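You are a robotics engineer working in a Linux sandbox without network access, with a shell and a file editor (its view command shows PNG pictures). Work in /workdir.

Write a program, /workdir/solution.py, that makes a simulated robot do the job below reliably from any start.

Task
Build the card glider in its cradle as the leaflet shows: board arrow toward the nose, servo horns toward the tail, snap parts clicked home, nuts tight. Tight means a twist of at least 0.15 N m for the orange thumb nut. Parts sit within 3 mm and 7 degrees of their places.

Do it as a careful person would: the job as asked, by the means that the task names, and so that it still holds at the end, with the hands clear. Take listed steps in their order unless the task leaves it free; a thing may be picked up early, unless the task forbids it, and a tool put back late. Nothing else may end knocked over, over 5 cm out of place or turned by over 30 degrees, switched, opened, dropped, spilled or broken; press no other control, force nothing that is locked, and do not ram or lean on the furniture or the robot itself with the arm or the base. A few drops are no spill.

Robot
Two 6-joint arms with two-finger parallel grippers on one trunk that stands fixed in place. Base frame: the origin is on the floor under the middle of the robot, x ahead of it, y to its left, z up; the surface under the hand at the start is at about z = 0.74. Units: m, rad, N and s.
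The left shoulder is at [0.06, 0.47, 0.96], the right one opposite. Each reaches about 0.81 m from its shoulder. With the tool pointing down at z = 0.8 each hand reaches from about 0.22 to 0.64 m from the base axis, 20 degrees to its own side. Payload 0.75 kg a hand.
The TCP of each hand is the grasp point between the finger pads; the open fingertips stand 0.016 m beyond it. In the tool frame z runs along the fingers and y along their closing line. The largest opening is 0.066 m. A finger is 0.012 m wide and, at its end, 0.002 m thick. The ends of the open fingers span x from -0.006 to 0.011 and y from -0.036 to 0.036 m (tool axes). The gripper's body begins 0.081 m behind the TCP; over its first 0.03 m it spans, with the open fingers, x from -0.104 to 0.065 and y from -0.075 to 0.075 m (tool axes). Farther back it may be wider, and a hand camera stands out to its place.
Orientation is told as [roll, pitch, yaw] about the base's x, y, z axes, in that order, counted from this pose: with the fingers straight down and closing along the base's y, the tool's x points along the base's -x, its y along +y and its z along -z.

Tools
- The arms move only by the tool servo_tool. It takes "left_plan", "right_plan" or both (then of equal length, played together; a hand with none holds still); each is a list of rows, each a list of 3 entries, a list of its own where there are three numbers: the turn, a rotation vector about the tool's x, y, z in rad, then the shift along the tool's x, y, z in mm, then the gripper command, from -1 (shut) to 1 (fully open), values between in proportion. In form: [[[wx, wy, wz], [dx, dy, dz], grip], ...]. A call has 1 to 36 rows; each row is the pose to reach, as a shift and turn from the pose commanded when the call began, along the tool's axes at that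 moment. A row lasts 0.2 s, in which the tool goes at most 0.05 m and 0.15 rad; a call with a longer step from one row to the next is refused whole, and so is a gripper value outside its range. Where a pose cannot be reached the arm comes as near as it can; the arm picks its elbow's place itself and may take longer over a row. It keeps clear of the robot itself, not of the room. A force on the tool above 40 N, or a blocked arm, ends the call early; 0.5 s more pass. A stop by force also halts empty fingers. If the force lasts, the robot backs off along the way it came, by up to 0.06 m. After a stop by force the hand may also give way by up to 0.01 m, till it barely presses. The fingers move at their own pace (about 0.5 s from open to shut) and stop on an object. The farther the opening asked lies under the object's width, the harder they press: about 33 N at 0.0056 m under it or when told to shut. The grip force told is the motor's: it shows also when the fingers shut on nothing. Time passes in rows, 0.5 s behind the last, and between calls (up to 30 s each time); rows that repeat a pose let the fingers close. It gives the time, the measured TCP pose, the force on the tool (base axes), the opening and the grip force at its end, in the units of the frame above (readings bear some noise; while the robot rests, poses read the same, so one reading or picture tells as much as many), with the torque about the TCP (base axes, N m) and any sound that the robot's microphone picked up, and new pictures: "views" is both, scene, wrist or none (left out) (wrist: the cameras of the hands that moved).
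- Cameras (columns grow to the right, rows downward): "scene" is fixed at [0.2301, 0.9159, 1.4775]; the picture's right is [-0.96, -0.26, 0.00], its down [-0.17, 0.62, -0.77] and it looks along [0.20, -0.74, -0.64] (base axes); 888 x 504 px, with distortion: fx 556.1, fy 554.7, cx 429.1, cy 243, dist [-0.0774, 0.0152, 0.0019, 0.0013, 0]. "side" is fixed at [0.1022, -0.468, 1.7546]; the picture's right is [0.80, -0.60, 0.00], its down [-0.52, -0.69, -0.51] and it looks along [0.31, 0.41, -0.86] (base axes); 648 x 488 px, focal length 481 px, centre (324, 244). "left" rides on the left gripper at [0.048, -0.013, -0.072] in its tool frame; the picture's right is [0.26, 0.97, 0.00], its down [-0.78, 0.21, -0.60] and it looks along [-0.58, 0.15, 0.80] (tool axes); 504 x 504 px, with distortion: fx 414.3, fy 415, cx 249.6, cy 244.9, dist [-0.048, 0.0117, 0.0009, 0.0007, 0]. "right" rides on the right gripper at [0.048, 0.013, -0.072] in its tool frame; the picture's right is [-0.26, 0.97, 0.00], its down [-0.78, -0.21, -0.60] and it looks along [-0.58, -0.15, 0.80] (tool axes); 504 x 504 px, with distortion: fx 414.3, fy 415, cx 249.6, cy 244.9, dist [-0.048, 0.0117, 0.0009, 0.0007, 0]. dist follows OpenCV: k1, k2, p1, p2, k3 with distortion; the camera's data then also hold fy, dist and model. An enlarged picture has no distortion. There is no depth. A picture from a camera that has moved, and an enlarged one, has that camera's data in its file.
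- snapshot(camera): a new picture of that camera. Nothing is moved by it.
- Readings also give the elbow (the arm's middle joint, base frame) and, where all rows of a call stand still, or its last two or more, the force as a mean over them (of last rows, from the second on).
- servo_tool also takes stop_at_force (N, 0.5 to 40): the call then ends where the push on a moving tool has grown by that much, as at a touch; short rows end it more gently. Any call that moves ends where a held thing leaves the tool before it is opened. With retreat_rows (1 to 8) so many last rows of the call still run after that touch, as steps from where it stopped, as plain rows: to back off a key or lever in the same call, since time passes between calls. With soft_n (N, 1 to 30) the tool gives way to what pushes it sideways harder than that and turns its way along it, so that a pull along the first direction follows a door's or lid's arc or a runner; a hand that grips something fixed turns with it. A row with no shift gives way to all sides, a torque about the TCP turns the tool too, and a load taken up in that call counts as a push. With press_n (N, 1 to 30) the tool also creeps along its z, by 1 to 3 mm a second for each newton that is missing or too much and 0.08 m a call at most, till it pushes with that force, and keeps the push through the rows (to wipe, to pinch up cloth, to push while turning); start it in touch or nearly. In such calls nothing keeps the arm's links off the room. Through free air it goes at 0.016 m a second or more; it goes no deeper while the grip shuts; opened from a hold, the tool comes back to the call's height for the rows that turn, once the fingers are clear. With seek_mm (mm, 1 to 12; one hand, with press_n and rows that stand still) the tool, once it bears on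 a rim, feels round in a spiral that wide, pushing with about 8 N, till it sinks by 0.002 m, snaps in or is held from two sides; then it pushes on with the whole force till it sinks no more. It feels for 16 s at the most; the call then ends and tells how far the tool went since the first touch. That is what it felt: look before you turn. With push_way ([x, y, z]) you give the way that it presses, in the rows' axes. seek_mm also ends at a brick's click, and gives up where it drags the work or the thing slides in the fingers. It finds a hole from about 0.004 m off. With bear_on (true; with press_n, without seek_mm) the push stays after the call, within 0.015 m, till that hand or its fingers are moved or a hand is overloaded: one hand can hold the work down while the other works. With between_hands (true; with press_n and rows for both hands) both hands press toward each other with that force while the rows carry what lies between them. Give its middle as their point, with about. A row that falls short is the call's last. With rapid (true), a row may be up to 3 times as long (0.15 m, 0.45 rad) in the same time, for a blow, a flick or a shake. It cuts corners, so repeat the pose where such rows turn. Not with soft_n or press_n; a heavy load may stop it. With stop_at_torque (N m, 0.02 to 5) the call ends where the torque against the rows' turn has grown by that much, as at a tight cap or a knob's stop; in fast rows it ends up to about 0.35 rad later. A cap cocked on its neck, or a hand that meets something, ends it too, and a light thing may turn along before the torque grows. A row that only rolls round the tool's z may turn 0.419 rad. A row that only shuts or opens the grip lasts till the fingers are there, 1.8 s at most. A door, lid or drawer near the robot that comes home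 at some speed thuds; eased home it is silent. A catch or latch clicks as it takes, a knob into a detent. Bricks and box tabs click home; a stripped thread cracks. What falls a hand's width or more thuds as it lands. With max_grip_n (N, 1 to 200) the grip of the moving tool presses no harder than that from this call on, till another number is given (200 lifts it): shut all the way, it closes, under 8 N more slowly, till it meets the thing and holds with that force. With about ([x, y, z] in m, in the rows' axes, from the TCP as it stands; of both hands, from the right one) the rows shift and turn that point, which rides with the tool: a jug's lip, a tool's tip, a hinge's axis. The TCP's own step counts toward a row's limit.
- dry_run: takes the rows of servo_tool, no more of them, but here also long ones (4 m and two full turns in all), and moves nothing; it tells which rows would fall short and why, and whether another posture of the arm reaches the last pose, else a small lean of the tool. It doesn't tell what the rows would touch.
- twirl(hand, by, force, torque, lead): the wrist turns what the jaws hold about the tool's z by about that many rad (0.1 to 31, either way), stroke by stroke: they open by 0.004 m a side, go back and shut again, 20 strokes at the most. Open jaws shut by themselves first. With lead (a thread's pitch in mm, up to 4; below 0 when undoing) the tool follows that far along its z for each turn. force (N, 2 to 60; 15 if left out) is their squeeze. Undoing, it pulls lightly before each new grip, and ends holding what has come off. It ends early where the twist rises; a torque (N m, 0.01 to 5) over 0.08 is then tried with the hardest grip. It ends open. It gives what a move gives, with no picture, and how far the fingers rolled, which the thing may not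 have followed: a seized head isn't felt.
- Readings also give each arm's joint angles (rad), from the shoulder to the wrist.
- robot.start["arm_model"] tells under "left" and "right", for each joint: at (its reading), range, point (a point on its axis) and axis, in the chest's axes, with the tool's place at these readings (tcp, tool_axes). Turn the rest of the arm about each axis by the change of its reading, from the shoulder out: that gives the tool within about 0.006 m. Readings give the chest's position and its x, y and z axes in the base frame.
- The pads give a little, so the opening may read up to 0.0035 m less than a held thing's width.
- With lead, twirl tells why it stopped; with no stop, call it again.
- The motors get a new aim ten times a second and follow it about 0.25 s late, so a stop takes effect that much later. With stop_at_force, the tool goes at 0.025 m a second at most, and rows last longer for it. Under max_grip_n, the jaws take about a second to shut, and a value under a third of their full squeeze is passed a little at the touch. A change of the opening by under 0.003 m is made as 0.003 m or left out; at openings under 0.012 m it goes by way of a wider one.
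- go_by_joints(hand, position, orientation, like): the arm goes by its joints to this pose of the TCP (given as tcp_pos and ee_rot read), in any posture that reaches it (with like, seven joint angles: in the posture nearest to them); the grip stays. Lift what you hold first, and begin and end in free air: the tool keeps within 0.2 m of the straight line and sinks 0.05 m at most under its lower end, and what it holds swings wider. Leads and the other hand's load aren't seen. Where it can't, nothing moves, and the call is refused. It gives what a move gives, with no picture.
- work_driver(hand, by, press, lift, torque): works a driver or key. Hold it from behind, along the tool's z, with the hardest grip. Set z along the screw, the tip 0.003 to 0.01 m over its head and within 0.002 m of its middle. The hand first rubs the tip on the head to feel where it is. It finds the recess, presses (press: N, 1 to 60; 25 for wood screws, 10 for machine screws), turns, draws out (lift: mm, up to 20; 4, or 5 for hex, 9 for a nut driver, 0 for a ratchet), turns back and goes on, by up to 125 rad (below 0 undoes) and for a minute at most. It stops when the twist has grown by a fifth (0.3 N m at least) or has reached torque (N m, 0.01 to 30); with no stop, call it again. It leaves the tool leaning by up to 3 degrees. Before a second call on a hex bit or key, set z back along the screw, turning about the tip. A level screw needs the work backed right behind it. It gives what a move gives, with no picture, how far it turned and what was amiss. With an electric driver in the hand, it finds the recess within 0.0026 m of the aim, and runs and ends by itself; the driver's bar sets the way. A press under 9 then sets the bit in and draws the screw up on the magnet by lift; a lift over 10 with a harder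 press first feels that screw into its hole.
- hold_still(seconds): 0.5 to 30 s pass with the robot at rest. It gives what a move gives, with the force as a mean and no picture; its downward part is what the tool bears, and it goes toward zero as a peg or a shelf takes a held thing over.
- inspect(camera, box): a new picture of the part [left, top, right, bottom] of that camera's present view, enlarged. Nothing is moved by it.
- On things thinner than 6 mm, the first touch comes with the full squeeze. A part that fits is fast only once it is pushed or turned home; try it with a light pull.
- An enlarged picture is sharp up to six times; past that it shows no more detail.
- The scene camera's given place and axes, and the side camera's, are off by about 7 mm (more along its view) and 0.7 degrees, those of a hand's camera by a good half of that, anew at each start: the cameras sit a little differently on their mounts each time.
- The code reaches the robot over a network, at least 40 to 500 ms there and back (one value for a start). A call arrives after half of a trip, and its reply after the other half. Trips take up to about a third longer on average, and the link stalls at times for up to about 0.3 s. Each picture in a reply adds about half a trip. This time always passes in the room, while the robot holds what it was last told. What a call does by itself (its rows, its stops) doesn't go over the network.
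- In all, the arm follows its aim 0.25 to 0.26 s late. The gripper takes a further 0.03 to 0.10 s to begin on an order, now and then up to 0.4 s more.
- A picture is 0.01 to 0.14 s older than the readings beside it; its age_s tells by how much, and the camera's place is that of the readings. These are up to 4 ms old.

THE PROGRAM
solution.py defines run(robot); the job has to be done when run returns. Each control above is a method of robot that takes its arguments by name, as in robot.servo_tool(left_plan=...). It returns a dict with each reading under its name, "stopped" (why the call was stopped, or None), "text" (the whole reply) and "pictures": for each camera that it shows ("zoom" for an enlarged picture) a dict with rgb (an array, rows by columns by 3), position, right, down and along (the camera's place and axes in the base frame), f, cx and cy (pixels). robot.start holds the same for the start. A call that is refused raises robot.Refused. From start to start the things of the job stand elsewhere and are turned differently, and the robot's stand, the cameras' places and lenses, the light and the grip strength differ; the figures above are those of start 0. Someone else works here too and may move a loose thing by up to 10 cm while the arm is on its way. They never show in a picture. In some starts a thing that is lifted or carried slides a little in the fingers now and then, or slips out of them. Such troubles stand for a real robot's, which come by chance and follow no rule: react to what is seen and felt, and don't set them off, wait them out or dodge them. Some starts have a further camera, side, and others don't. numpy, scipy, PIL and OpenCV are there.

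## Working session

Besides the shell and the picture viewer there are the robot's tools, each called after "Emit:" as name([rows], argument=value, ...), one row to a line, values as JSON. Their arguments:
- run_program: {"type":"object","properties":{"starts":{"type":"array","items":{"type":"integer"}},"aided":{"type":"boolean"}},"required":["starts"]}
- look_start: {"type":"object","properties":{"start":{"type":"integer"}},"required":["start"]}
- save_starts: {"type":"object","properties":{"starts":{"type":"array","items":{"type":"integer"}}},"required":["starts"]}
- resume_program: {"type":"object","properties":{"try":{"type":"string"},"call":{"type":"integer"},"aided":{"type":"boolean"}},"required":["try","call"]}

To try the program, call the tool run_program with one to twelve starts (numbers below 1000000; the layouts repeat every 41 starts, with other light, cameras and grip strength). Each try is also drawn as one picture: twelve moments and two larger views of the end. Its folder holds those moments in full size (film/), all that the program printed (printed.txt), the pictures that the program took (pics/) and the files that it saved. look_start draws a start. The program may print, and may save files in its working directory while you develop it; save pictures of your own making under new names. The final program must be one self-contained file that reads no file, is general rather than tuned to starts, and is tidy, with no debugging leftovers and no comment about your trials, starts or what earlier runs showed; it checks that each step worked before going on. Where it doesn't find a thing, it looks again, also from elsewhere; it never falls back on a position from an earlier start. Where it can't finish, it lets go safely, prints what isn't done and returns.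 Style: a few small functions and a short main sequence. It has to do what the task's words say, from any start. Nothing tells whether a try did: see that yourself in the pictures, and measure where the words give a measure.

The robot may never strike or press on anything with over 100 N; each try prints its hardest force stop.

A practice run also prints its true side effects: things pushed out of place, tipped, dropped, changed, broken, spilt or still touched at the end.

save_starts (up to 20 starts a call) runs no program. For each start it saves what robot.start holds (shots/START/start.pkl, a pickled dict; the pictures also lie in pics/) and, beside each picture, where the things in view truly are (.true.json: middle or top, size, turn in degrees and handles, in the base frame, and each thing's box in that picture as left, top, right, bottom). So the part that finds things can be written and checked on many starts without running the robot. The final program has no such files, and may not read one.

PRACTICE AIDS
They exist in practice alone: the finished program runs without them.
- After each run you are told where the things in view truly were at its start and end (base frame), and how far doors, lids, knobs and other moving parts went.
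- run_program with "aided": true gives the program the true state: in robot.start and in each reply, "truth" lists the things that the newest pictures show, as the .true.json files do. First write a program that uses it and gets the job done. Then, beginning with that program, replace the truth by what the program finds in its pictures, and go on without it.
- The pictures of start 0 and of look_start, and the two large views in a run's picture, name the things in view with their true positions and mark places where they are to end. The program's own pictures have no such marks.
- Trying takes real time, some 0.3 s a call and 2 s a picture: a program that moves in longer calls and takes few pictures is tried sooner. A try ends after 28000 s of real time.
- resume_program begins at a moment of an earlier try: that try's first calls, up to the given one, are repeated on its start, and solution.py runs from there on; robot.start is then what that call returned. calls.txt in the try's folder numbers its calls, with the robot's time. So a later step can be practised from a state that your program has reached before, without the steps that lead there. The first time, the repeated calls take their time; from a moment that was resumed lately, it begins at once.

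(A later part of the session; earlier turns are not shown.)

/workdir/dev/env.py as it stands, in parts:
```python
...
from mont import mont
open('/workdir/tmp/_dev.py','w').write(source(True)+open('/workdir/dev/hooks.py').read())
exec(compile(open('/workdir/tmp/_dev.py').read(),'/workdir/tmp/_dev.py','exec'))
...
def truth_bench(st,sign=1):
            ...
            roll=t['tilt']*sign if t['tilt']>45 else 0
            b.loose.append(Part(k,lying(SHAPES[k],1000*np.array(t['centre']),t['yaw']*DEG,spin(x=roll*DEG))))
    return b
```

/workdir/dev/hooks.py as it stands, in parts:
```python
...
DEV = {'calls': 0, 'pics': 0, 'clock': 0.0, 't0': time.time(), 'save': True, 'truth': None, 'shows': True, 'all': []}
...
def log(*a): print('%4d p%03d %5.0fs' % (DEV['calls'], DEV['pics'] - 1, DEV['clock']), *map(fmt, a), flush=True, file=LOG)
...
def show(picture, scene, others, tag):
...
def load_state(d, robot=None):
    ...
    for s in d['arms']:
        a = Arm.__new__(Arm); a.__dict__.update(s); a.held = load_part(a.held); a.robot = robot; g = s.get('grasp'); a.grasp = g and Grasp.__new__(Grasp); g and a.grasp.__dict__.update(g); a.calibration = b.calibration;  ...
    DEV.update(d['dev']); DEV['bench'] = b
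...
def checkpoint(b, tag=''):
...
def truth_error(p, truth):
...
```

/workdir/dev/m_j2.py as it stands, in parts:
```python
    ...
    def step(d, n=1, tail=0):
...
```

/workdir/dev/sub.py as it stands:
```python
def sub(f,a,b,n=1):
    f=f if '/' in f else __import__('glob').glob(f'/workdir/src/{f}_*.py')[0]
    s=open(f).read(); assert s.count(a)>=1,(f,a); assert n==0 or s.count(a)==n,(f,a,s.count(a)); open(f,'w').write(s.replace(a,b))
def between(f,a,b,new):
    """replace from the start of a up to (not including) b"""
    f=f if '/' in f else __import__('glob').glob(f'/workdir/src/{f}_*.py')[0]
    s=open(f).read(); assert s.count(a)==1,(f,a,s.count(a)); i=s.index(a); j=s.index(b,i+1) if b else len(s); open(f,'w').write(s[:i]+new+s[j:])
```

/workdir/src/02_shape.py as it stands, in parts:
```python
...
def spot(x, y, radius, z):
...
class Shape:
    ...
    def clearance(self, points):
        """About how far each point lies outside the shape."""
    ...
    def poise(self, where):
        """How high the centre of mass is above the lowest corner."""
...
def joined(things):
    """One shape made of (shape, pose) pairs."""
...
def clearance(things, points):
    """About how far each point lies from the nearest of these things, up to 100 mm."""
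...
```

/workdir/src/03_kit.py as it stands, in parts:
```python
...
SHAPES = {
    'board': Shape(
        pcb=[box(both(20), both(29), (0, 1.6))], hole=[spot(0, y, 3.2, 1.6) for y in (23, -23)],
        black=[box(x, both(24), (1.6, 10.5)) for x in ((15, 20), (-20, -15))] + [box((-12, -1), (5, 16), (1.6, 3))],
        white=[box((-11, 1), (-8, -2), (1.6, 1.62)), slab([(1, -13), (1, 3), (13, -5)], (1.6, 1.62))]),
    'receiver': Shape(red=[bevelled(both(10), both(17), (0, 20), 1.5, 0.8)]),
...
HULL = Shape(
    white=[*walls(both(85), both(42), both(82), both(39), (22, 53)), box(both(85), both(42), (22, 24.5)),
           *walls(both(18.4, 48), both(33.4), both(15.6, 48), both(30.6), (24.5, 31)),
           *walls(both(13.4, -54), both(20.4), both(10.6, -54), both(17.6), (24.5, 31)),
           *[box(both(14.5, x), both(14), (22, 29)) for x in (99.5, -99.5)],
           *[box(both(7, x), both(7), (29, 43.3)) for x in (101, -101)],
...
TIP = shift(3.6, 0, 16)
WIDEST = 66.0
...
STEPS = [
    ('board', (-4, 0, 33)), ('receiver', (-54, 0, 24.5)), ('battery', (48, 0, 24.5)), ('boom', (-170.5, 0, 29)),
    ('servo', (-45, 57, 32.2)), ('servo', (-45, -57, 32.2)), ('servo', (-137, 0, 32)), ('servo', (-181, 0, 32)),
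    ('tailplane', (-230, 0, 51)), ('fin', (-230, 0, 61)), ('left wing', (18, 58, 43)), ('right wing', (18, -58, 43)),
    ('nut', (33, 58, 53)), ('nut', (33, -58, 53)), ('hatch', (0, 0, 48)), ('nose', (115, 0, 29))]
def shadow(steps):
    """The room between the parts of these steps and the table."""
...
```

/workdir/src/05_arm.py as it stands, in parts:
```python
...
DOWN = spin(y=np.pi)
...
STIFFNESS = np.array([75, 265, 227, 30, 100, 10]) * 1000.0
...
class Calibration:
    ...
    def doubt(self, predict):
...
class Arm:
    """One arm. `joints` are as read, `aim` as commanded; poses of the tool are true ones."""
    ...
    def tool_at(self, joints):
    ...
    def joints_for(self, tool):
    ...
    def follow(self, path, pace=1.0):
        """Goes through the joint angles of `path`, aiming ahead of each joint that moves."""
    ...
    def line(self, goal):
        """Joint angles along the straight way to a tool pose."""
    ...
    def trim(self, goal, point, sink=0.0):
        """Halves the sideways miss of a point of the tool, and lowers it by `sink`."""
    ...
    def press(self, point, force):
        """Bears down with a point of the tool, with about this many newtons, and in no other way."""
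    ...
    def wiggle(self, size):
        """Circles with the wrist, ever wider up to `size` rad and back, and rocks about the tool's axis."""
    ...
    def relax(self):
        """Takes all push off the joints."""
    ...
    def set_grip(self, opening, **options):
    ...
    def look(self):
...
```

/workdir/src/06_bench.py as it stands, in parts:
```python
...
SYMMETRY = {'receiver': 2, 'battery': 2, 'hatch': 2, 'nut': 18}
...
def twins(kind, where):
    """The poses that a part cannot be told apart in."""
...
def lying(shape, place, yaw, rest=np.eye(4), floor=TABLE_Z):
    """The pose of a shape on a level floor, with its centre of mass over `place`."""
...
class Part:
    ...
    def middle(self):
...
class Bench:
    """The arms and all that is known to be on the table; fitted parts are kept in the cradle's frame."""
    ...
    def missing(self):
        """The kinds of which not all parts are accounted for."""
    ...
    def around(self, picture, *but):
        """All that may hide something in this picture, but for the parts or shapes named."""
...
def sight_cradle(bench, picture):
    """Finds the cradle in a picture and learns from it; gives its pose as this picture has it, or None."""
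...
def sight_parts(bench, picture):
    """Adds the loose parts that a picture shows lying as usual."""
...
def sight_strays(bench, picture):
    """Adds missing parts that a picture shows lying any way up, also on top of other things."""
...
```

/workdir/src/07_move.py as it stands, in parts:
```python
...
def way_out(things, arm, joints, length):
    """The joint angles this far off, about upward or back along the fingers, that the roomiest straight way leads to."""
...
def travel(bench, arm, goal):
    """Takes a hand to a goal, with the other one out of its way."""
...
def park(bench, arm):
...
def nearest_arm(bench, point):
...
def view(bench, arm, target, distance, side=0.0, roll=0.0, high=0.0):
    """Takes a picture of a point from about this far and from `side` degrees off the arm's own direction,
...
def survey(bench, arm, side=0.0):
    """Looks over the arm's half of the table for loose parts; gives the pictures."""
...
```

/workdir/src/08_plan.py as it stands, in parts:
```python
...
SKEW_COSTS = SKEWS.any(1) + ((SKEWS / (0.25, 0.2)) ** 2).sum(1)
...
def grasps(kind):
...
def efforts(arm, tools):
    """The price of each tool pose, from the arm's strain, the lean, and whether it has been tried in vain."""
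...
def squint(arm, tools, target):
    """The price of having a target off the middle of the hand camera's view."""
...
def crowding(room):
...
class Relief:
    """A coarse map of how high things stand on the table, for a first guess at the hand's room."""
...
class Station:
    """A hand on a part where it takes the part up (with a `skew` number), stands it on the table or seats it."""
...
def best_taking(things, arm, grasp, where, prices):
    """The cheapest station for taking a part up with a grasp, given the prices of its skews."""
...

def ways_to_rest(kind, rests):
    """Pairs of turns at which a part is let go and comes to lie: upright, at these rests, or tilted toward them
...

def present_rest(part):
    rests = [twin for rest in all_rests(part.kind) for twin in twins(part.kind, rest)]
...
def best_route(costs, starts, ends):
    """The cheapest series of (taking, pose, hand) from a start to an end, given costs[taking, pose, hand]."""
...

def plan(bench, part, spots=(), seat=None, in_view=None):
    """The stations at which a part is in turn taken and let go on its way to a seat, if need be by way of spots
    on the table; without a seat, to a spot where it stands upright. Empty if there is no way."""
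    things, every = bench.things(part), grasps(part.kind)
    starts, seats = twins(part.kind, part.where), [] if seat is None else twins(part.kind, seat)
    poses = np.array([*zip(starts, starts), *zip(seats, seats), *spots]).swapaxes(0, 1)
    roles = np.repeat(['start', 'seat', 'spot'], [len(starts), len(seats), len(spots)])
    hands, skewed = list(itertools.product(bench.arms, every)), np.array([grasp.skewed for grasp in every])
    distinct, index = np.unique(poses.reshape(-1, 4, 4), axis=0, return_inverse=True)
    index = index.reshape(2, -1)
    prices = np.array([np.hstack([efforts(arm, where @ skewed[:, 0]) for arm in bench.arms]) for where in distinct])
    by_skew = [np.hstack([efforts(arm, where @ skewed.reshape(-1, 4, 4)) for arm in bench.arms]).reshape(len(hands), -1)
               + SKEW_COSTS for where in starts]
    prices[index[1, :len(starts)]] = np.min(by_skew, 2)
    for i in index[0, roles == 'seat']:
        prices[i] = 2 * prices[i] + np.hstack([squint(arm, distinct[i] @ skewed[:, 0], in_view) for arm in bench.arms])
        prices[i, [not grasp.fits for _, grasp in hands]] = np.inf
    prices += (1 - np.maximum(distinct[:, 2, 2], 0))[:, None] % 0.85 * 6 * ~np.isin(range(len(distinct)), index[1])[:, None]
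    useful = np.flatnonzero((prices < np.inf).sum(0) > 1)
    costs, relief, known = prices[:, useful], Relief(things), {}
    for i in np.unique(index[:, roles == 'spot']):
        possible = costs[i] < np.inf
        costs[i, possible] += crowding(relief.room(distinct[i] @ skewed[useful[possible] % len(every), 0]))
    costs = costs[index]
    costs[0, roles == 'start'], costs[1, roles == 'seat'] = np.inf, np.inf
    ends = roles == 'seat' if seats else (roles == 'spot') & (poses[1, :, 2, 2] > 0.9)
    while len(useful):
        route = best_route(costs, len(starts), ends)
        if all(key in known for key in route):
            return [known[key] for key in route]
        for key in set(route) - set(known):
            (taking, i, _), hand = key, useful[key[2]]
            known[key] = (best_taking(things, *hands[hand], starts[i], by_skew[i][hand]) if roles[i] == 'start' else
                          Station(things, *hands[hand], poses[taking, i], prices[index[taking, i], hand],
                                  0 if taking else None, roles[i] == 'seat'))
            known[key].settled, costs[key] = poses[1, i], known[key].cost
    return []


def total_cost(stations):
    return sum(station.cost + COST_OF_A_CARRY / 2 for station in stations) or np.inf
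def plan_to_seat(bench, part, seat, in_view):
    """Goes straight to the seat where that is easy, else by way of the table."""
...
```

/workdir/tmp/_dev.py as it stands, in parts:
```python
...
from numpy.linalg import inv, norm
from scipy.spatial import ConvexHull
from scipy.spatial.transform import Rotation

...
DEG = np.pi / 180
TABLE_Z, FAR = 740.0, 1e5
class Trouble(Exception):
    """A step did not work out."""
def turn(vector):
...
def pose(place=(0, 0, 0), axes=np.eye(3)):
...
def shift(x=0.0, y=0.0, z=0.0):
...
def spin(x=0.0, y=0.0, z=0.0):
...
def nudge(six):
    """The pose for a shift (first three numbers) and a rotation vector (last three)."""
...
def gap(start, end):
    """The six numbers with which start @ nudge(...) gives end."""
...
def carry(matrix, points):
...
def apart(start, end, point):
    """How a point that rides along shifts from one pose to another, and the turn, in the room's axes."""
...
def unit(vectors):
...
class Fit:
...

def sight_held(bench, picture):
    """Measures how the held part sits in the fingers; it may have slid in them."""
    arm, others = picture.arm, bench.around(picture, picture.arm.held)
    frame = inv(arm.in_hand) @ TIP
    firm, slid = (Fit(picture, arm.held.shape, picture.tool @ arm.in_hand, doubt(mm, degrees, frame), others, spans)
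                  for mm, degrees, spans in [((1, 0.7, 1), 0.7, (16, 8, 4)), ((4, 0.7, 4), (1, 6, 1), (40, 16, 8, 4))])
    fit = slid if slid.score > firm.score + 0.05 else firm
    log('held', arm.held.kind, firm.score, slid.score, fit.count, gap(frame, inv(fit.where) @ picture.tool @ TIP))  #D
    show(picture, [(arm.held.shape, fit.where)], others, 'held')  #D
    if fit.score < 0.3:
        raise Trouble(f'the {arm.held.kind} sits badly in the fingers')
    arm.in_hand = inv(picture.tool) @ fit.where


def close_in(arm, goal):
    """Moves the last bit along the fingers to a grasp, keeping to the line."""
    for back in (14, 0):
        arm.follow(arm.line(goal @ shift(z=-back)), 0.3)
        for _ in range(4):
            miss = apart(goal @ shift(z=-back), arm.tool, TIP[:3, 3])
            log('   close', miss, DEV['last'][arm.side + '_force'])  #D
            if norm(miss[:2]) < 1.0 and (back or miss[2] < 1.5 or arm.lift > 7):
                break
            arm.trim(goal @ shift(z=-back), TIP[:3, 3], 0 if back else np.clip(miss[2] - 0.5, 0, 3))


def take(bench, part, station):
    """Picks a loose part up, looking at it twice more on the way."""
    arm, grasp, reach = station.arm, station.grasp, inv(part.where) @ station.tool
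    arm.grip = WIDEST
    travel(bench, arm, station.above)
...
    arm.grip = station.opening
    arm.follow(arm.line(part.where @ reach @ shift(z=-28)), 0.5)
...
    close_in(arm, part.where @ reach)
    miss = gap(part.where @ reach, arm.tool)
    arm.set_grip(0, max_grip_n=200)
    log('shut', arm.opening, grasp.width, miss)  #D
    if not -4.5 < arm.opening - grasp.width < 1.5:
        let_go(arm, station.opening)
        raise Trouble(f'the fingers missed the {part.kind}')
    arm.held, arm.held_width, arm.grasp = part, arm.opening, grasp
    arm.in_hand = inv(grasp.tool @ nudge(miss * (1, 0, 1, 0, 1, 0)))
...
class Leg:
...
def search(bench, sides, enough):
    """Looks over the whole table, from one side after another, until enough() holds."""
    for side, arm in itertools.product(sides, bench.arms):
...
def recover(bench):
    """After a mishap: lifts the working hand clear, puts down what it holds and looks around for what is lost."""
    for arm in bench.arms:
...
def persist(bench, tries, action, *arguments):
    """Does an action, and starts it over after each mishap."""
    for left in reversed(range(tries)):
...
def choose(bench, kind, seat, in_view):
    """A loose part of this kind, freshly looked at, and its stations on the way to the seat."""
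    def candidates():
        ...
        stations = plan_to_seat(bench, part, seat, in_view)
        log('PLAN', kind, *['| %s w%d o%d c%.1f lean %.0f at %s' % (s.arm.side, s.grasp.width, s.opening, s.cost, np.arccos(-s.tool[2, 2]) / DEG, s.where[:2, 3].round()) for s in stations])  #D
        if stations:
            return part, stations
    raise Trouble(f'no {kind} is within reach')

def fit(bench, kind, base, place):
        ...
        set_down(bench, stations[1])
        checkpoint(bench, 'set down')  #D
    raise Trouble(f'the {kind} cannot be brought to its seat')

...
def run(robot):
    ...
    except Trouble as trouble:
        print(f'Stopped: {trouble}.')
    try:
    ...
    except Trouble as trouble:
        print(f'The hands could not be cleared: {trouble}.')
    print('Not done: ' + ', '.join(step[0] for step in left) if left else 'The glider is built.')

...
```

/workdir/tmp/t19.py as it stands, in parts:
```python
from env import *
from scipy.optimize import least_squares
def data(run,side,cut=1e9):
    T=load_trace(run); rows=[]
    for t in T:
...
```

```bash
cd /workdir; dev/py - <<'E'
from sub import *
between('08',"def ways_to_rest","def present_rest",'''def ways_to_release(kind, rests):
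    """The turns at which a part may be let go: upright, at these rests, or tilted toward them so far that it
    just falls upright."""
    turns = [np.eye(4)]
    for rest in rests:
        if rest[2, 2] < 0.7:
            axis = unit(np.cross(rest[2, :3], (0, 0, 1))) * DEG
            tipping = np.argmax(np.diff([SHAPES[kind].poise(spin(*angle * axis)) for angle in range(90)]) < 0)
            turns += [rest, spin(*7.5 * axis), spin(*min(tipping - 10, 43) * axis)]
    return turns


def fallen(shape, where):
    """The pose in which a part comes to lie when it is let go on the table in one of these ways."""
    righting = unit(np.cross(where[:3, 2], (0, 0, 1))) * np.arccos(np.clip(where[2, 2], -1, 1)) * (where[2, 2] > 0.7)
    return lying(shape, carry(where, shape.balance), 0, pose(axes=turn(righting) @ where[:3, :3]))


def free_spots(bench, part, rests):
    """Poses at which a part may be let go on free table, at places that lie well apart."""
    things = bench.things(part) + [(shadow(STEPS), bench.cradle)]
    places = np.array(list(itertools.product(range(250, 620, 20), range(-440, 560, 20), [TABLE_Z + 5])))
    room, chosen, spots = clearance(things, places), [], []
    for place in places[np.argsort(-room, kind='stable')[:(room > 28).sum()]]:
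        if all(norm(place - other) > 70 for other in chosen):
            chosen.append(place)
    for rest, yaw in itertools.product(ways_to_release(part.kind, rests), range(0, 180 if part.kind in SYMMETRY else 360, 30)):
        where = lying(part.shape, (0, 0), yaw * DEG, rest)
        points = carry(where, part.shape.outline)[None] + np.array(chosen)[:, None] * (1, 1, 0)
        room = clearance(things, points.reshape(-1, 3)).reshape(len(chosen), -1)
        room = np.min([room, points[..., 0] - 215, 640 - points[..., 1]], axis=(0, 2))
        spots += [shift(*place[:2]) @ where for place in np.array(chosen)[room > 18]]
    return spots


''')
between('08',"def plan(bench","def total_cost",'''def plan(bench, part, spots=(), seat=None, in_view=None):
    """The stations at which a part is in turn taken and let go on its way to a seat, if need be by way of spots
    on the table; without a seat, to a spot where it stands upright. Empty if there is no way."""
    things, every = bench.things(part), grasps(part.kind)
    starts, seats = twins(part.kind, part.where), [] if seat is None else twins(part.kind, seat)
    poses = np.array([[*starts, *seats, *spots], [*starts, *seats, *(fallen(part.shape, spot) for spot in spots)]])
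    roles = np.repeat(['start', 'seat', 'spot'], [len(starts), len(seats), len(spots)])
    hands, skewed = list(itertools.product(bench.arms, every)), np.array([grasp.skewed for grasp in every])
    distinct, index = np.unique(poses.reshape(-1, 4, 4).round(4), axis=0, return_inverse=True)
    index, relief, known = index.reshape(2, -1), Relief(things), {}
    prices = np.array([np.hstack([efforts(arm, where @ skewed[:, 0]) for arm in bench.arms]) for where in distinct])
    by_skew = [np.hstack([efforts(arm, where @ skewed.reshape(-1, 4, 4)) for arm in bench.arms]).reshape(len(hands), -1)
               + SKEW_COSTS for where in starts]
    prices[index[1, roles == 'start']] = np.min(by_skew, 2)
    for i in index[0, roles == 'seat']:
        prices[i] = 2 * prices[i] + np.hstack([squint(arm, distinct[i] @ skewed[:, 0], in_view) for arm in bench.arms])
        prices[i, [not grasp.fits for _, grasp in hands]] = np.inf
    useful = np.flatnonzero((prices < np.inf).sum(0) > 1)
    costs, falls = prices[:, useful], np.float32(6 - 6 * (poses[0, :, 2, :3] * poses[1, :, 2, :3]).sum(1))
    for i in np.unique(index[:, roles == 'spot']):
        possible = costs[i] < np.inf
        costs[i, possible] += crowding(relief.room(distinct[i] @ skewed[useful[possible] % len(every), 0]))
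    costs = np.array([costs[index[0]] + falls[:, None], costs[index[1]]])
    costs[0, roles == 'start'], costs[1, roles == 'seat'] = np.inf, np.inf
    while len(useful):
        route = best_route(costs, len(starts), roles == 'seat' if seats else (roles == 'spot') & (poses[1, :, 2, 2] > 0.9))
        if all(key in known for key in route):
            return [known[key] for key in route]
        for key in set(route) - set(known):
            taking, i, hand = *key[:2], useful[key[2]]
            price = prices[index[taking, i], hand] + (0 if taking else falls[i])
            known[key] = (best_taking(things, *hands[hand], starts[i], by_skew[i][hand]) if roles[i] == 'start' else
                          Station(things, *hands[hand], poses[taking, i], price, 0 if taking else None, roles[i] == 'seat'))
            costs[key] = known[key].cost
    return []


''')

# ---- 09
between('09',"def sight_held",None,'''def sight_held(bench, picture):
    """Measures how the held part sits in the fingers; it may have slid or turned in them."""
    arm, others, best = picture.arm, bench.around(picture, picture.arm.held), None
    frame = inv(arm.in_hand) @ TIP
    for mm, degrees, spans in [((1, 0.7, 1), 0.7, (16, 8, 4)), ((4, 0.7, 4), (1, 6, 1), (40, 16, 8, 4)),
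                               ((5, 2, 5), (5, 14, 5), (70, 30, 12, 6, 4))]:
        fit = Fit(picture, arm.held.shape, picture.tool @ arm.in_hand, doubt(mm, degrees, frame), others, spans)
        log('held', arm.held.kind, fit.score, fit.count, gap(frame, inv(fit.where) @ picture.tool @ TIP)) if best is None or fit.score > best.score + 0.05 else None  #D
        best = fit if best is None or fit.score > best.score + 0.05 else best
    show(picture, [(arm.held.shape, best.where)], others, 'held')  #D
    if best.score < 0.3:
        raise Trouble(f'the {arm.held.kind} sits badly in the fingers')
    arm.in_hand = inv(picture.tool) @ best.where


def close_in(arm, goal):
    """Moves the last bit along the fingers to a grasp, keeping to the line."""
    for back in (14, 0):
        stop = goal @ shift(z=-back)
        arm.follow(arm.line(stop), 0.3)
        for _ in range(6):
            miss = apart(stop, arm.tool, TIP[:3, 3])
            log('   close', back, miss, DEV['last'][arm.side + '_force'])  #D
            if miss[2] < -2:
                arm.follow(arm.line(stop), 0.3)
            elif norm(miss[:2]) > 1 or not (back or miss[2] < 1.5 or arm.lift > 7):
                arm.trim(stop, TIP[:3, 3], 0 if back else np.clip(miss[2] - 0.5, 0, 3))
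            else:
                break
        if back and norm(miss[:2]) > 4:
            raise Trouble(f'the {arm.side} hand does not get to its place')


def take(bench, part, station):
    """Picks a loose part up, looking at it twice more on the way."""
    arm, grasp, reach = station.arm, station.grasp, inv(part.where) @ station.tool
    arm.tried.append(station.tool)
    arm.grip = WIDEST
    travel(bench, arm, station.above)
    score = renew(bench, part, sight_again(bench, arm.look(), part, 12), 0.33)
    arm.grip = station.opening
    arm.follow(arm.line(part.where @ reach @ shift(z=-28)), 0.5)
    renew(bench, part, sight_again(bench, arm.look(), part, 4), 0.6 * score)
    close_in(arm, part.where @ reach)
    miss = gap(part.where @ reach, arm.tool)
    arm.set_grip(0, max_grip_n=200)
    log('shut', arm.opening, grasp.width, miss)  #D
    if not -4.5 < arm.opening - grasp.width < 1.5:
        let_go(arm, station.opening, (station.above - station.tool)[:3, 3])
        raise Trouble(f'the fingers missed the {part.kind}')
    arm.held, arm.held_width, arm.grasp = part, arm.opening, grasp
    arm.in_hand = inv(grasp.tool @ nudge(miss * (1, 0, 1, 0, 1, 0)))
    bench.loose.remove(part)
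    arm.follow([way_out(bench.things(), arm, arm.joints, 40)], 0.4)
    sight_held(bench, arm.look())


def let_go(arm, opening, away=(0, 0, 45)):
    arm.held = None
    arm.set_grip(opening)
    arm.follow(arm.line(pose(away) @ arm.tool), 0.4)
    arm.grip = WIDEST


def set_down(bench, station):
    """Lowers the held part till it bears on the table, and lets go."""
    arm, part = station.arm, station.arm.held
    travel(bench, arm, shift(z=35) @ station.where @ inv(arm.in_hand))
    goal = station.where @ inv(arm.in_hand)
    arm.follow(arm.line(shift(z=7) @ goal), 0.4)
    for _ in range(16):
        off = apart(goal, arm.tool, TIP[:3, 3])
        log('   down', off, DEV['last'][arm.side + '_force'])  #D
        if arm.lift > 7 and off[2] < 7 or off[2] < -9:
            break
        arm.trim(goal, TIP[:3, 3], 2.5)
    arm.relax()
    part.where = fallen(part.shape, shift(*off[:2]) @ station.where)
    bench.loose.append(part)
    let_go(arm, station.opening, (station.above - station.tool)[:3, 3])


def put_away(bench, arm):
    """Sets the held part down on the handiest free spot."""
    things, spots = bench.things(), np.array(free_spots(bench, arm.held, [present_rest(arm.held)]))
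    tools = spots @ inv(arm.in_hand)
    prices = efforts(arm, tools) + crowding(Relief(things).room(tools)) + norm(tools[:, :3, 3] - arm.tool[:3, 3], axis=1) / 200
    stations = [Station(things, arm, arm.grasp, spots[i], prices[i]) for i in np.argsort(prices)[:12]]
    set_down(bench, min(stations, key=lambda station: station.cost))


# ---------------------------------------------------------------- fitting parts

# For each kind: how far above its seat it meets it, at which x of its own, whether it snaps in, and by how much
# it keeps off the fuselage's wall (along x) on its way down.
JOINS = {
    'board': (7.3, 0, True, 0), 'receiver': (6.5, 0, False, 0), 'battery': (6.5, 0, False, 0),
    'boom': (14.3, 69.5, True, -3), 'servo': (19, 0, False, 0), 'tailplane': (22, 0, False, 0), 'fin': (12, 0, True, 0),
    'left wing': (22.3, 15, False, 0), 'right wing': (22.3, 15, False, 0), 'nut': (12.3, 0, False, 0),
    'hatch': (5, 0, True, 0), 'nose': (14.3, -14, True, 3)}
NUT_TRAVEL = 7.0


def base_of(bench, seat):
    """What a seat is on, as (shape, pose) pairs in the cradle's frame: the tail so far, or else the fuselage."""
    tail = [(part.shape, part.where) for part in bench.fitted if part.kind in ('boom', 'tailplane')]
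    return tail if tail and seat[0, 3] < -100 else [(HULL, np.eye(4))]


def sight_seat(bench, picture, seat):
    """Where a seat is as this picture has it, also if the glider has shifted in its cradle."""
    cradle, base = sight_cradle(bench, picture), base_of(bench, seat)
    cradle = bench.cradle if cradle is None else cradle
    shape, others = joined(base), bench.around(picture, *(shape for shape, _ in base))
    firm, shifted = (Fit(picture, shape, cradle, doubt(mm, degrees, seat), others, spans)
                     for mm, degrees, spans in [(1, 0.5, (20, 8, 4)), (7, 2.5, (70, 30, 12, 6, 4))])
    log('base', firm.score, firm.count, gap(cradle @ seat, firm.where @ seat), 'shifted', shifted.score, gap(cradle @ seat, shifted.where @ seat))  #D
    fit = shifted if shifted.score > firm.score + 0.12 else firm
    show(picture, [(shape, fit.where)], others, 'base')  #D
    return (fit.where if fit.score > 0.45 and fit.count > 60 else cradle) @ seat


def take_aim(bench, arm, seat):
    """Where the seat is, from a picture that also tells how the part is held."""
    picture = arm.look()
    target = sight_seat(bench, picture, seat)
    sight_held(bench, picture)
    log('OFF', gap(target, picture.tool @ arm.in_hand))  #D
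    return target


def lower(arm, goal, point, entry, floor):
    """Lowers the held part to `floor` mm above its seat, feeling about where it bears; gives the height reached."""
    touches, free = 0, 5.2
    for _ in range(50):
        off = apart(goal, arm.tool, point)
        log('   lower', off, 'lead %.0f' % (1000 * (arm.aim - arm.joints)[1]), DEV['last'][arm.side + '_force'])  #D
        if off[2] > entry + 2:
            free = np.clip(arm.lift, free, 7.5)
        bearing, inside = arm.lift > free + 1.3, off[2] < entry - 2.5
        touches += bearing
        if off[2] < floor + 1.2 or touches > 12 or (bearing and inside and off[2] < floor + 3):
            break
        if bearing and touches % 3 == 0:
            log('   wiggle')  #D
            arm.wiggle(0.001 * touches + 0.002)
        elif bearing:
            arm.trim(goal, point, -1.5 * (arm.lift > free + 3.3))
        elif inside:
            arm.trim(goal, point, np.clip(off[2] - floor, 1.5, 4))
        else:
            steady = norm(off[:2]) < max(0.8, (off[2] - entry - 1) / 2) or off[2] < entry + 1
            arm.trim(goal, point, steady * np.clip((off[2] - entry) / 2, 1.5, 4))
    return off[2]


def snap_home(arm, point):
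    """Pushes the part down, harder and harder until it clicks; tells whether it did."""
    for force in (5, 10, 15, 20, 24, 27, 30):
        if arm.snapped or arm.press(point, force)['stopped']:
            break
        log('   push', force, carry(arm.tool, point), DEV['last'][arm.side + '_force'])  #D
    arm.relax()
    return arm.snapped


def put_in(bench, station):
    """Brings the held part to its seat, puts it in and lets go; gives its pose in the cradle's frame."""
    arm, part, seat = station.arm, station.arm.held, station.seat
    (entry, mate, snaps, aside), floor = JOINS[part.kind], NUT_TRAVEL * (part.kind == 'nut')
    arm.tried.append(station.tool)
    travel(bench, arm, shift(z=entry + 25) @ station.where @ shift(x=aside) @ inv(arm.in_hand))
    for _ in range(3):
        target = take_aim(bench, arm, seat)
        arm.follow(arm.line(target @ shift(aside, 0, entry + 6) @ inv(arm.in_hand)), 0.4)
        target, arm.snapped = take_aim(bench, arm, seat), False
        point = carry(arm.in_hand, (mate, 0, 0))
        checkpoint(bench, 'lined up')  #D
        height = lower(arm, target @ inv(arm.in_hand), point, entry, floor)
        log('HEIGHT', part.kind, height)  #D
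        if height < entry - 2 and snap_home(arm, point) if snaps else height < max(floor + 3, entry - 8):
            arm.relax()
            let_go(arm, station.opening)
            return seat
        take_aim(bench, arm, seat)  #D
        arm.follow(arm.line(target @ shift(0, 0, entry + 4) @ inv(arm.in_hand)), 0.3)
    raise Trouble(f'the {part.kind} does not go into its seat')


def check_seated(bench, arm, part, seat):
    """Looks whether a part that was let go lies in its seat; if not, it counts as loose again."""
    picture = arm.look()
    resting, others = sight_seat(bench, picture, seat) @ shift(z=NUT_TRAVEL * (part.kind == 'nut')), bench.around(picture)
    home, off = (Fit(picture, part.shape, resting @ shift(z=rise), doubt((0.7, 0.7, mm), degrees), others, spans)
                 for rise, mm, degrees, spans in [(0, 0.7, 1.5, (10, 5)), (6, 6, 4, (40, 16, 8, 5))])
    miss, clicked = gap(resting, off.where), JOINS[part.kind][2]
    log('FINAL', part.kind, home.score, off.score, gap(resting, home.where), miss)  #D
    show(picture, [(part.shape, home.where)], others, 'final')  #D
    if not clicked and max(home.score, off.score) < 0.25:
        raise Trouble(f'the {part.kind} is gone from its seat')
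    if not clicked and off.score > home.score + 0.08 and (miss[2] > 2.5 or norm(miss[3:]) > 5 * DEG):
        part.where = off.where
        bench.loose.append(part)
        raise Trouble(f'the {part.kind} is not down in its seat')
    part.where = seat
    bench.fitted.append(part)


''')
sub('09',"arm, part, seat = station.arm, station.arm.held, station.seat","arm, part, seat = station.arm, station.arm.held, inv(bench.cradle) @ station.where")
E
cat > src/10_nut.py <<'E'
# ---------------------------------------------------------------- tightening a nut

NUT_POINT, NUT_OPENING = np.array([0, 0, 10.0]), 40.0
SEATED_TWIST, TIGHT_TWIST = 0.16, 0.3


def nut_grip(arm, nut):
    """The tool pose for turning a nut, as upright as the arm's reach allows."""
    heading = np.arctan2(*(nut[:3, 3] - arm.shoulder)[1::-1])
    tools = [shift(*carry(nut, (0, 0, 14))) @ spin(z=heading) @ spin(y=-lean * DEG) @ DOWN @ pose(-NUT_POINT) for lean in range(30)]
    return next((tool for tool in tools if arm.joints_for(tool)[2] > 0.73), tools[-1])


def stroke(arm, nut):
    """Joint angles that turn the fingers clockwise round a nut, as far as the waist and the wrist alone can."""
    start, free = arm.tool, np.eye(6)[[0, 3, 4, 5]]
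    centre = np.r_[nut[:2, 3], carry(start, NUT_POINT)[2]]

    def miss(change, angle):
        tool, closing = arm.tool_at(arm.joints + change @ free), turn((0, 0, angle)) @ unit(start[:3, 1] * (1, 1, 0))
        return np.r_[(carry(tool, NUT_POINT) - centre) * (4, 4, 1), 30 * (tool[:3, 1] - closing)]

    steps = [least_squares(miss, (0, 0, 0, -angle), args=(angle,)) for angle in np.arange(91, -92, -7) * DEG]
    path = [arm.joints + step.x @ free for step in steps if norm(step.fun) < 1.7]
    if len(path) < 5:
        raise Trouble('the hand cannot turn the nut')
    return np.array(path)


def swivel(arm, path):
    """Follows a piece of a stroke with shoulder and elbow still; gives the twist (N m) at its end, from the torque
    reading and from how far the last joint is held back."""
    arm.follow(np.where(np.isin(range(6), (1, 2)), arm.joints, path))
    twist = (STIFFNESS[5] * (arm.aim - arm.joints)[5] / 1000 - arm.torque @ arm.tool[:3, 2]) / 2
    log('   twist', twist, 'roll %.0f' % (arm.joints[5] / DEG), 'miss', apart(arm.tool_at(path[-1]), arm.tool, NUT_POINT)[:3], 1000 * (arm.joints - path[-1])[1:3], 'w', arm.opening, DEV['last'][arm.side + '_force'], DEV['last'][arm.side + '_ft_torque'])  #D
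    return twist


def run_down(arm, path):
    """One stroke with a light grip; tells whether the nut met resistance."""
    return any(swivel(arm, leg) > SEATED_TWIST for leg in np.array_split(path[1:], len(path) // 10 + 1))


def pull_tight(arm, path):
    """The start of a stroke in small steps with a firm grip; tells whether the twist got high enough."""
    twists = [0.0, 0.0]
    for joints in np.vstack([np.linspace(a, b, 4)[1:] for a, b in zip(path[:5], path[1:])]):
        twists.append(swivel(arm, [joints]))
        if twists[-1] > TIGHT_TWIST or min(twists[-3:]) > 0.8 * TIGHT_TWIST:
            return True
    return False


def sight_nut(bench, arm, part):
    """The pose that a nut has when it is tight, and how far above that it is."""
    picture = arm.look()
    seat, others = sight_seat(bench, picture, part.where), bench.around(picture, part)
    fit = Fit(picture, part.shape, seat @ shift(z=4), doubt((1, 1, 4), 0.5), others, (30, 12, 5))
    log('nut', fit.score, gap(seat, fit.where))  #D
    show(picture, [(part.shape, fit.where)], others, 'nut')  #D
    if fit.score < 0.4:
        bench.fitted.remove(part)
        raise Trouble('the nut is not on its stud')
    height = gap(seat, fit.where)[2]
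    return fit.where @ shift(z=-height), height


def tighten(bench, part):
    """Runs a nut down its stud, stroke by stroke, and pulls it tight."""
    nut = bench.cradle @ part.where
    arm = nearest_arm(bench, nut[:3, 3])
    arm.grip = WIDEST
    travel(bench, arm, shift(z=45) @ nut_grip(arm, nut))
    nut, path, seated = sight_nut(bench, arm, part)[0], None, False
    arm.grip = NUT_OPENING
    for _ in range(70):
        if path is None or abs(arm.joints - path[0])[1:3].max() > 0.003:
            close_in(arm, nut_grip(arm, nut))
            arm.relax()
            path = stroke(arm, nut)
            log('stroke', arm.side, len(path), 'lean', np.arccos(-arm.tool[2, 2]) / DEG, apart(nut_grip(arm, nut), arm.tool, NUT_POINT))  #D
        swivel(arm, path[:max(np.searchsorted(path[:, 5], arm.joints[5]), 1)][::-1])
        arm.set_grip(0, max_grip_n=25 if seated else 12)
        if abs(arm.opening - 22.5) > 3:
            raise Trouble('the fingers missed the nut')
        tight, seated = (pull_tight(arm, path), False) if seated else (False, run_down(arm, path))
        arm.relax()
        arm.set_grip(NUT_OPENING)
        if tight:
            arm.grip = WIDEST
            arm.follow(arm.line(shift(z=45) @ nut_grip(arm, nut)), 0.4)
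            if sight_nut(bench, arm, part)[1] < 2.5:
                return
            break
    raise Trouble('the nut does not get tight')


E
cat > src/11_main.py <<'E'
# ---------------------------------------------------------------- the job


def search(bench, sides, enough):
    """Looks over the whole table, from one side after another, until enough() holds."""
    for side in sides:
        pictures = [picture for arm in bench.arms if not enough() for picture in survey(bench, arm, side)]
        for picture in pictures:
            if not enough():
                sight_strays(bench, picture)


def recover(bench):
    """After a mishap: lifts the working hand clear, puts down what it holds and looks around for what is lost."""
    for arm in bench.arms:
        if arm.parked:
            continue
        place = np.r_[arm.tool[:2, 3], TABLE_Z]
        if arm.held:
            arm.follow(arm.line(shift(z=25) @ arm.tool), 0.4)
            put_away(bench, arm)
        elif arm.tool[2, 3] < TABLE_Z + 110:
            arm.grip = max(arm.grip, min(arm.opening + 10, WIDEST))
            arm.follow([way_out(bench.things(), arm, arm.joints, 45)], 0.4)
        arm.grip = WIDEST
        for side in (0, 60, -60):
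            if bench.missing():
                for part in bench.loose:
                    part.score = min(part.score, 0.5 + norm(part.middle - place) / 800)
                picture = view(bench, arm, place, 330, side)
                sight_parts(bench, picture)
                sight_strays(bench, picture)


def persist(bench, tries, action, *arguments):
    """Does an action, and starts it over after each mishap."""
    for left in reversed(range(tries)):
        try:
            if left < tries - 1:
                recover(bench)
            return action(bench, *arguments)
        except (Trouble, bench.robot.Refused) as trouble:
            log('TROUBLE', trouble)  #D
            checkpoint(bench, 'trouble')  #D
            if not left:
                raise Trouble(str(trouble)) from trouble


def make_room(bench, step):
    """Moves the loose parts away that the part of this step would overhang."""
    shade = [(shadow([step]), bench.cradle)]
    for part in list(bench.loose):
        if part.kind != step[0] and clearance(shade, carry(part.where, part.shape.points)).min() < 12:
            inspect(bench, part)
            stations = plan(bench, part, free_spots(bench, part, [present_rest(part)]))
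            log('ROOM', part.kind, *['| %s w%d o%d c%.1f lean %.0f at %s' % (s.arm.side, s.grasp.width, s.opening, s.cost, np.arccos(-s.tool[2, 2]) / DEG, s.where[:2, 3].round()) for s in stations])  #D
            if stations:
                take(bench, part, stations[0])
                set_down(bench, stations[1])


def choose(bench, kind, seat):
    """A loose part of this kind, freshly looked at, and its stations on the way to the seat."""
    def candidates():
        return [part for part in bench.loose if part.kind == kind]

    search(bench, (0, 50, -50), candidates)
    parts, in_view = candidates(), carry(bench.cradle, joined(base_of(bench, seat)).middle)
    if len(parts) > 1:
        parts.sort(key=lambda part: total_cost(plan(bench, part, (), bench.cradle @ seat, in_view)))
    for part in parts:
        inspect(bench, part)
        stations = plan_to_seat(bench, part, bench.cradle @ seat, in_view)
        log('PLAN', kind, *['| %s w%d o%d c%.1f lean %.0f at %s' % (s.arm.side, s.grasp.width, s.opening, s.cost, np.arccos(-s.tool[2, 2]) / DEG, s.where[:2, 3].round()) for s in stations])  #D
        if stations:
            return part, stations
    raise Trouble(f'no {kind} is within reach')


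def fit(bench, kind, place):
    """Brings a part to its seat, if need be by way of the table."""
    for _ in range(8):
        part, stations = choose(bench, kind, shift(*place))
        seat = inv(bench.cradle) @ stations[-1].where
        take(bench, part, stations[0])
        if len(stations) == 2:
            put_in(bench, stations[1], seat)
            return check_seated(bench, stations[1].arm, part, seat)
        set_down(bench, stations[1])
        checkpoint(bench, 'set down')  #D
    raise Trouble(f'the {kind} cannot be brought to its seat')


def do_step(bench, number):
    if len(bench.fitted) == number:
        make_room(bench, STEPS[number])
        fit(bench, *STEPS[number])
    if STEPS[number][0] == 'nut':
        tighten(bench, bench.fitted[-1])
    for arm in bench.arms:
        arm.tried.clear()


def get_ready(bench):
    for arm in bench.arms:
        persist(bench, 2, calibrate, arm)
        persist(bench, 2, survey, arm)
    persist(bench, 2, search, (45, -45), lambda: not bench.missing())
    log('LOOSE', 'missing', bench.missing(), [(p.kind, truth_error(p, DEV['all'])) for p in bench.loose if truth_error(p, DEV['all']) is not None and abs(truth_error(p, DEV['all'])).max() > 12])  #D


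def clear_hands(bench):
    for arm in bench.arms:
        if arm.held:
            put_away(bench, arm)
        park(bench, arm)


def run(robot):
    bench, done = Bench(robot), 0
    try:
        get_ready(bench)
        for number in range(len(STEPS)):
            checkpoint(bench, STEPS[number][0])  #D
            persist(bench, 7, do_step, number)
            done += 1
    except Trouble as trouble:
        print(f'Stopped: {trouble}.')
    try:
        persist(bench, 3, clear_hands)
    except Trouble as trouble:
        print(f'The hands could not be cleared: {trouble}.')
    print('Not done: ' + ', '.join(kind for kind, _ in STEPS[done:]) if done < len(STEPS) else 'The glider is built.')
E
dev/py - <<'E'
from sub import *
sub('01',"from scipy.spatial import ConvexHull\n","from scipy.optimize import least_squares\nfrom scipy.spatial import ConvexHull\n")
sub('09','''def put_in(bench, station):
    """Brings the held part to its seat, puts it in and lets go; gives its pose in the cradle's frame."""
    arm, part, seat = station.arm, station.arm.held, inv(bench.cradle) @ station.where
''','''def put_in(bench, station, seat):
    """Brings the held part to its seat, puts it in and lets go."""
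    arm, part = station.arm, station.arm.held
''')
sub('09',"""            let_go(arm, station.opening)
            return seat
""","""            return let_go(arm, station.opening)
""")
sub('dev/env.py',"b.loose.append(Part(k,lying(SHAPES[k],1000*np.array(t['centre']),t['yaw']*DEG,spin(x=roll*DEG))))",
"w=lying(SHAPES[k],(0,0),t['yaw']*DEG,spin(x=roll*DEG)); b.loose.append(Part(k,shift(*(1000*np.array(t['centre'])-carry(w,SHAPES[k].middle))[:2])@w))")
sub('dev/hooks.py',"a = Arm.__new__(Arm); a.__dict__.update(s);","a = Arm.__new__(Arm); a.tried = []; a.halted = False; a.__dict__.update(s);")
E
cat > tmp/t17.py <<'E'
from env import *
DEV['shows']=False
def desc(s): return '| %s w%d c%.1f k%.0f l%.0f t%.0f'%(s.arm.side[0],s.grasp.width,s.cost,norm(gap(s.where@s.grasp.tool,s.tool)[3:])/DEG,np.arccos(-s.tool[2,2])/DEG,np.arccos(np.clip(s.where[2,2],-1,1))/DEG)
for st in map(int,sys.argv[1].split(',')):
    b=truth_bench(st,1 if st%2 else -1); print('start',st,'missing',b.missing(),flush=True)
    for k,at in STEPS:
        shade=[(shadow([(k,at)]),b.cradle)]
        for p in list(b.loose):
            if p.kind!=k and clearance(shade,carry(p.where,p.shape.points)).min()<12:
                t=time.time(); m=plan(b,p,free_spots(b,p,[present_rest(p)])); print(' ',st,'ROOM for',k,p.kind,'%.1fs'%(time.time()-t),*map(desc,m),flush=True)
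                if m: p.where=fallen(p.shape,m[1].where)
        seat=shift(*at); iv=carry(b.cradle,joined(base_of(b,seat)).middle); t=time.time()
        ps=[p for p in b.loose if p.kind==k]
        if len(ps)>1: ps.sort(key=lambda p: total_cost(plan(b,p,(),b.cradle@seat,iv)))
        m=[]
        for p in ps:
            m=plan_to_seat(b,p,b.cradle@seat,iv)
            if m: break
        if ps:
            if not m or len(m)>2 or max(s.cost for s in m)>4 or time.time()-t>5: print(' ',st,k,'NONE' if not m else '','%.1fs'%(time.time()-t),p.middle[:2].round(),*map(desc,m),flush=True)
            b.loose.remove(p)
        b.fitted.append(Part(k,seat))
E
pkill -f tmp/t17.py; timeout 500 dev/py tmp/t17.py 0,2,5,13,29
```

```text
start 0 missing []
  0 boom  2.3s [410. 332.] | l w22 c0.0 k0 l0 t90 | l w22 c4.9 k0 l47 t43 | l w28 c0.0 k0 l0 t0 | l w28 c0.3 k0 l0 t0
  0 servo  7.9s [558.  81.] | l w13 c11.2 k27 l26 t0 | l w13 c1.2 k0 l23 t0
  0 servo  3.5s [568.   9.] | r w13 c6.3 k18 l39 t0 | r w13 c1.1 k0 l38 t0 | l w13 c0.0 k0 l0 t0 | l w13 c0.0 k0 l0 t0
  0 fin  4.2s [489. 471.] | l w44 c1.9 k0 l37 t97 | l w44 c1.8 k0 l43 t17 | l w18 c0.0 k0 l0 t0 | l w18 c0.0 k0 l0 t0
  0 left wing  1.6s [ 601. -358.] | r w60 c0.6 k0 l15 t0 | r w60 c0.3 k0 l15 t0 | l w60 c1.4 k0 l23 t0 | l w60 c2.1 k0 l23 t0
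start 2 missing []
  2 board  0.9s [585.  73.] | l w40 c0.8 k0 l30 t0 | l w40 c0.7 k0 l30 t0 | l w40 c0.7 k0 l30 t0 | l w40 c1.9 k0 l30 t0
  2 fin  13.1s [334. 132.] | l w14 c2.5 k13 l11 t88 | l w14 c0.1 k0 l7 t97 | l w44 c1.1 k0 l37 t97 | l w44 c1.8 k0 l43 t17 | l w18 c0.0 k0 l0 t0 | l w18 c0.0 k0 l0 t0
  2 nut  6.4s [ 272. -105.] | r w24 c0.1 k0 l0 t0 | r w24 c0.1 k0 l0 t0
start 5 missing []
  5 board  2.8s [622. -55.] | r w40 c8.3 k24 l38 t0 | r w40 c1.1 k0 l37 t0 | r w40 c0.4 k0 l23 t0 | r w40 c0.9 k0 l23 t0
  5 ROOM for boom servo 1.6s | l w13 c0.0 k0 l0 t0 | l w13 c0.0 k0 l0 t0
  5 ROOM for tailplane fin 6.1s | l w44 c0.0 k0 l7 t97 | l w44 c0.0 k0 l0 t90 | l w44 c1.1 k0 l38 t90 | l w44 c1.3 k0 l36 t17
  5 fin  0.4s [470. 522.] | l w44 c1.7 k0 l45 t90 | l w44 c4.4 k0 l45 t0
  5 left wing  4.6s [ 549. -192.] | r w28 c0.2 k0 l8 t0 | r w28 c0.0 k0 l8 t0 | r w60 c0.8 k0 l23 t0 | r w60 c1.7 k0 l23 t0
start 13 missing []
  13 board  1.8s [540.  51.] | l w48 c0.9 k0 l30 t0 | l w48 c0.7 k0 l30 t0 | l w40 c0.0 k0 l8 t0 | l w40 c0.4 k0 l8 t0
  13 battery NONE 3.3s [594. -29.]
  13 boom  2.4s [284. 324.] | l w22 c0.1 k0 l8 t90 | l w22 c4.9 k0 l47 t43 | l w28 c0.0 k0 l0 t0 | l w28 c0.3 k0 l0 t0
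  13 ROOM for tailplane fin 5.7s | l w44 c0.3 k0 l20 t88 | l w44 c2.3 k0 l51 t17
  13 ROOM for right wing nut 1.7s | r w24 c0.0 k0 l0 t0 | r w24 c0.0 k0 l0 t0
  13 nose  2.2s [ 693. -228.] | r w59 c1.9 k0 l37 t0 | r w59 c1.1 k0 l37 t0 | r w56 c0.0 k0 l8 t0 | r w56 c0.3 k0 l8 t0
start 29 missing []
  29 board  1.5s [608. 109.] | l w48 c0.9 k0 l23 t0 | l w48 c0.4 k0 l23 t0 | l w40 c0.0 k0 l8 t0 | l w40 c0.1 k0 l8 t0
  29 boom  3.3s [525. 543.] | l w22 c0.0 k0 l0 t90 | l w22 c4.9 k0 l47 t43 | l w28 c0.0 k0 l0 t0 | l w28 c0.3 k0 l0 t0
  29 fin  6.7s [304. 482.] | l w44 c1.1 k0 l37 t97 | l w44 c1.8 k0 l43 t17 | l w18 c0.0 k0 l0 t0 | l w18 c0.0 k0 l0 t0
  29 left wing  2.7s [ 559. -146.] | r w28 c0.6 k0 l15 t0 | r w28 c0.2 k0 l15 t0 | l w28 c3.6 k0 l37 t0 | l w28 c1.1 k0 l37 t0 | l w60 c0.8 k0 l23 t0 | l w60 c2.1 k0 l23 t0
  29 ROOM for right wing nut 1.1s | l w24 c0.0 k0 l0 t0 | l w24 c0.0 k0 l0 t0
```

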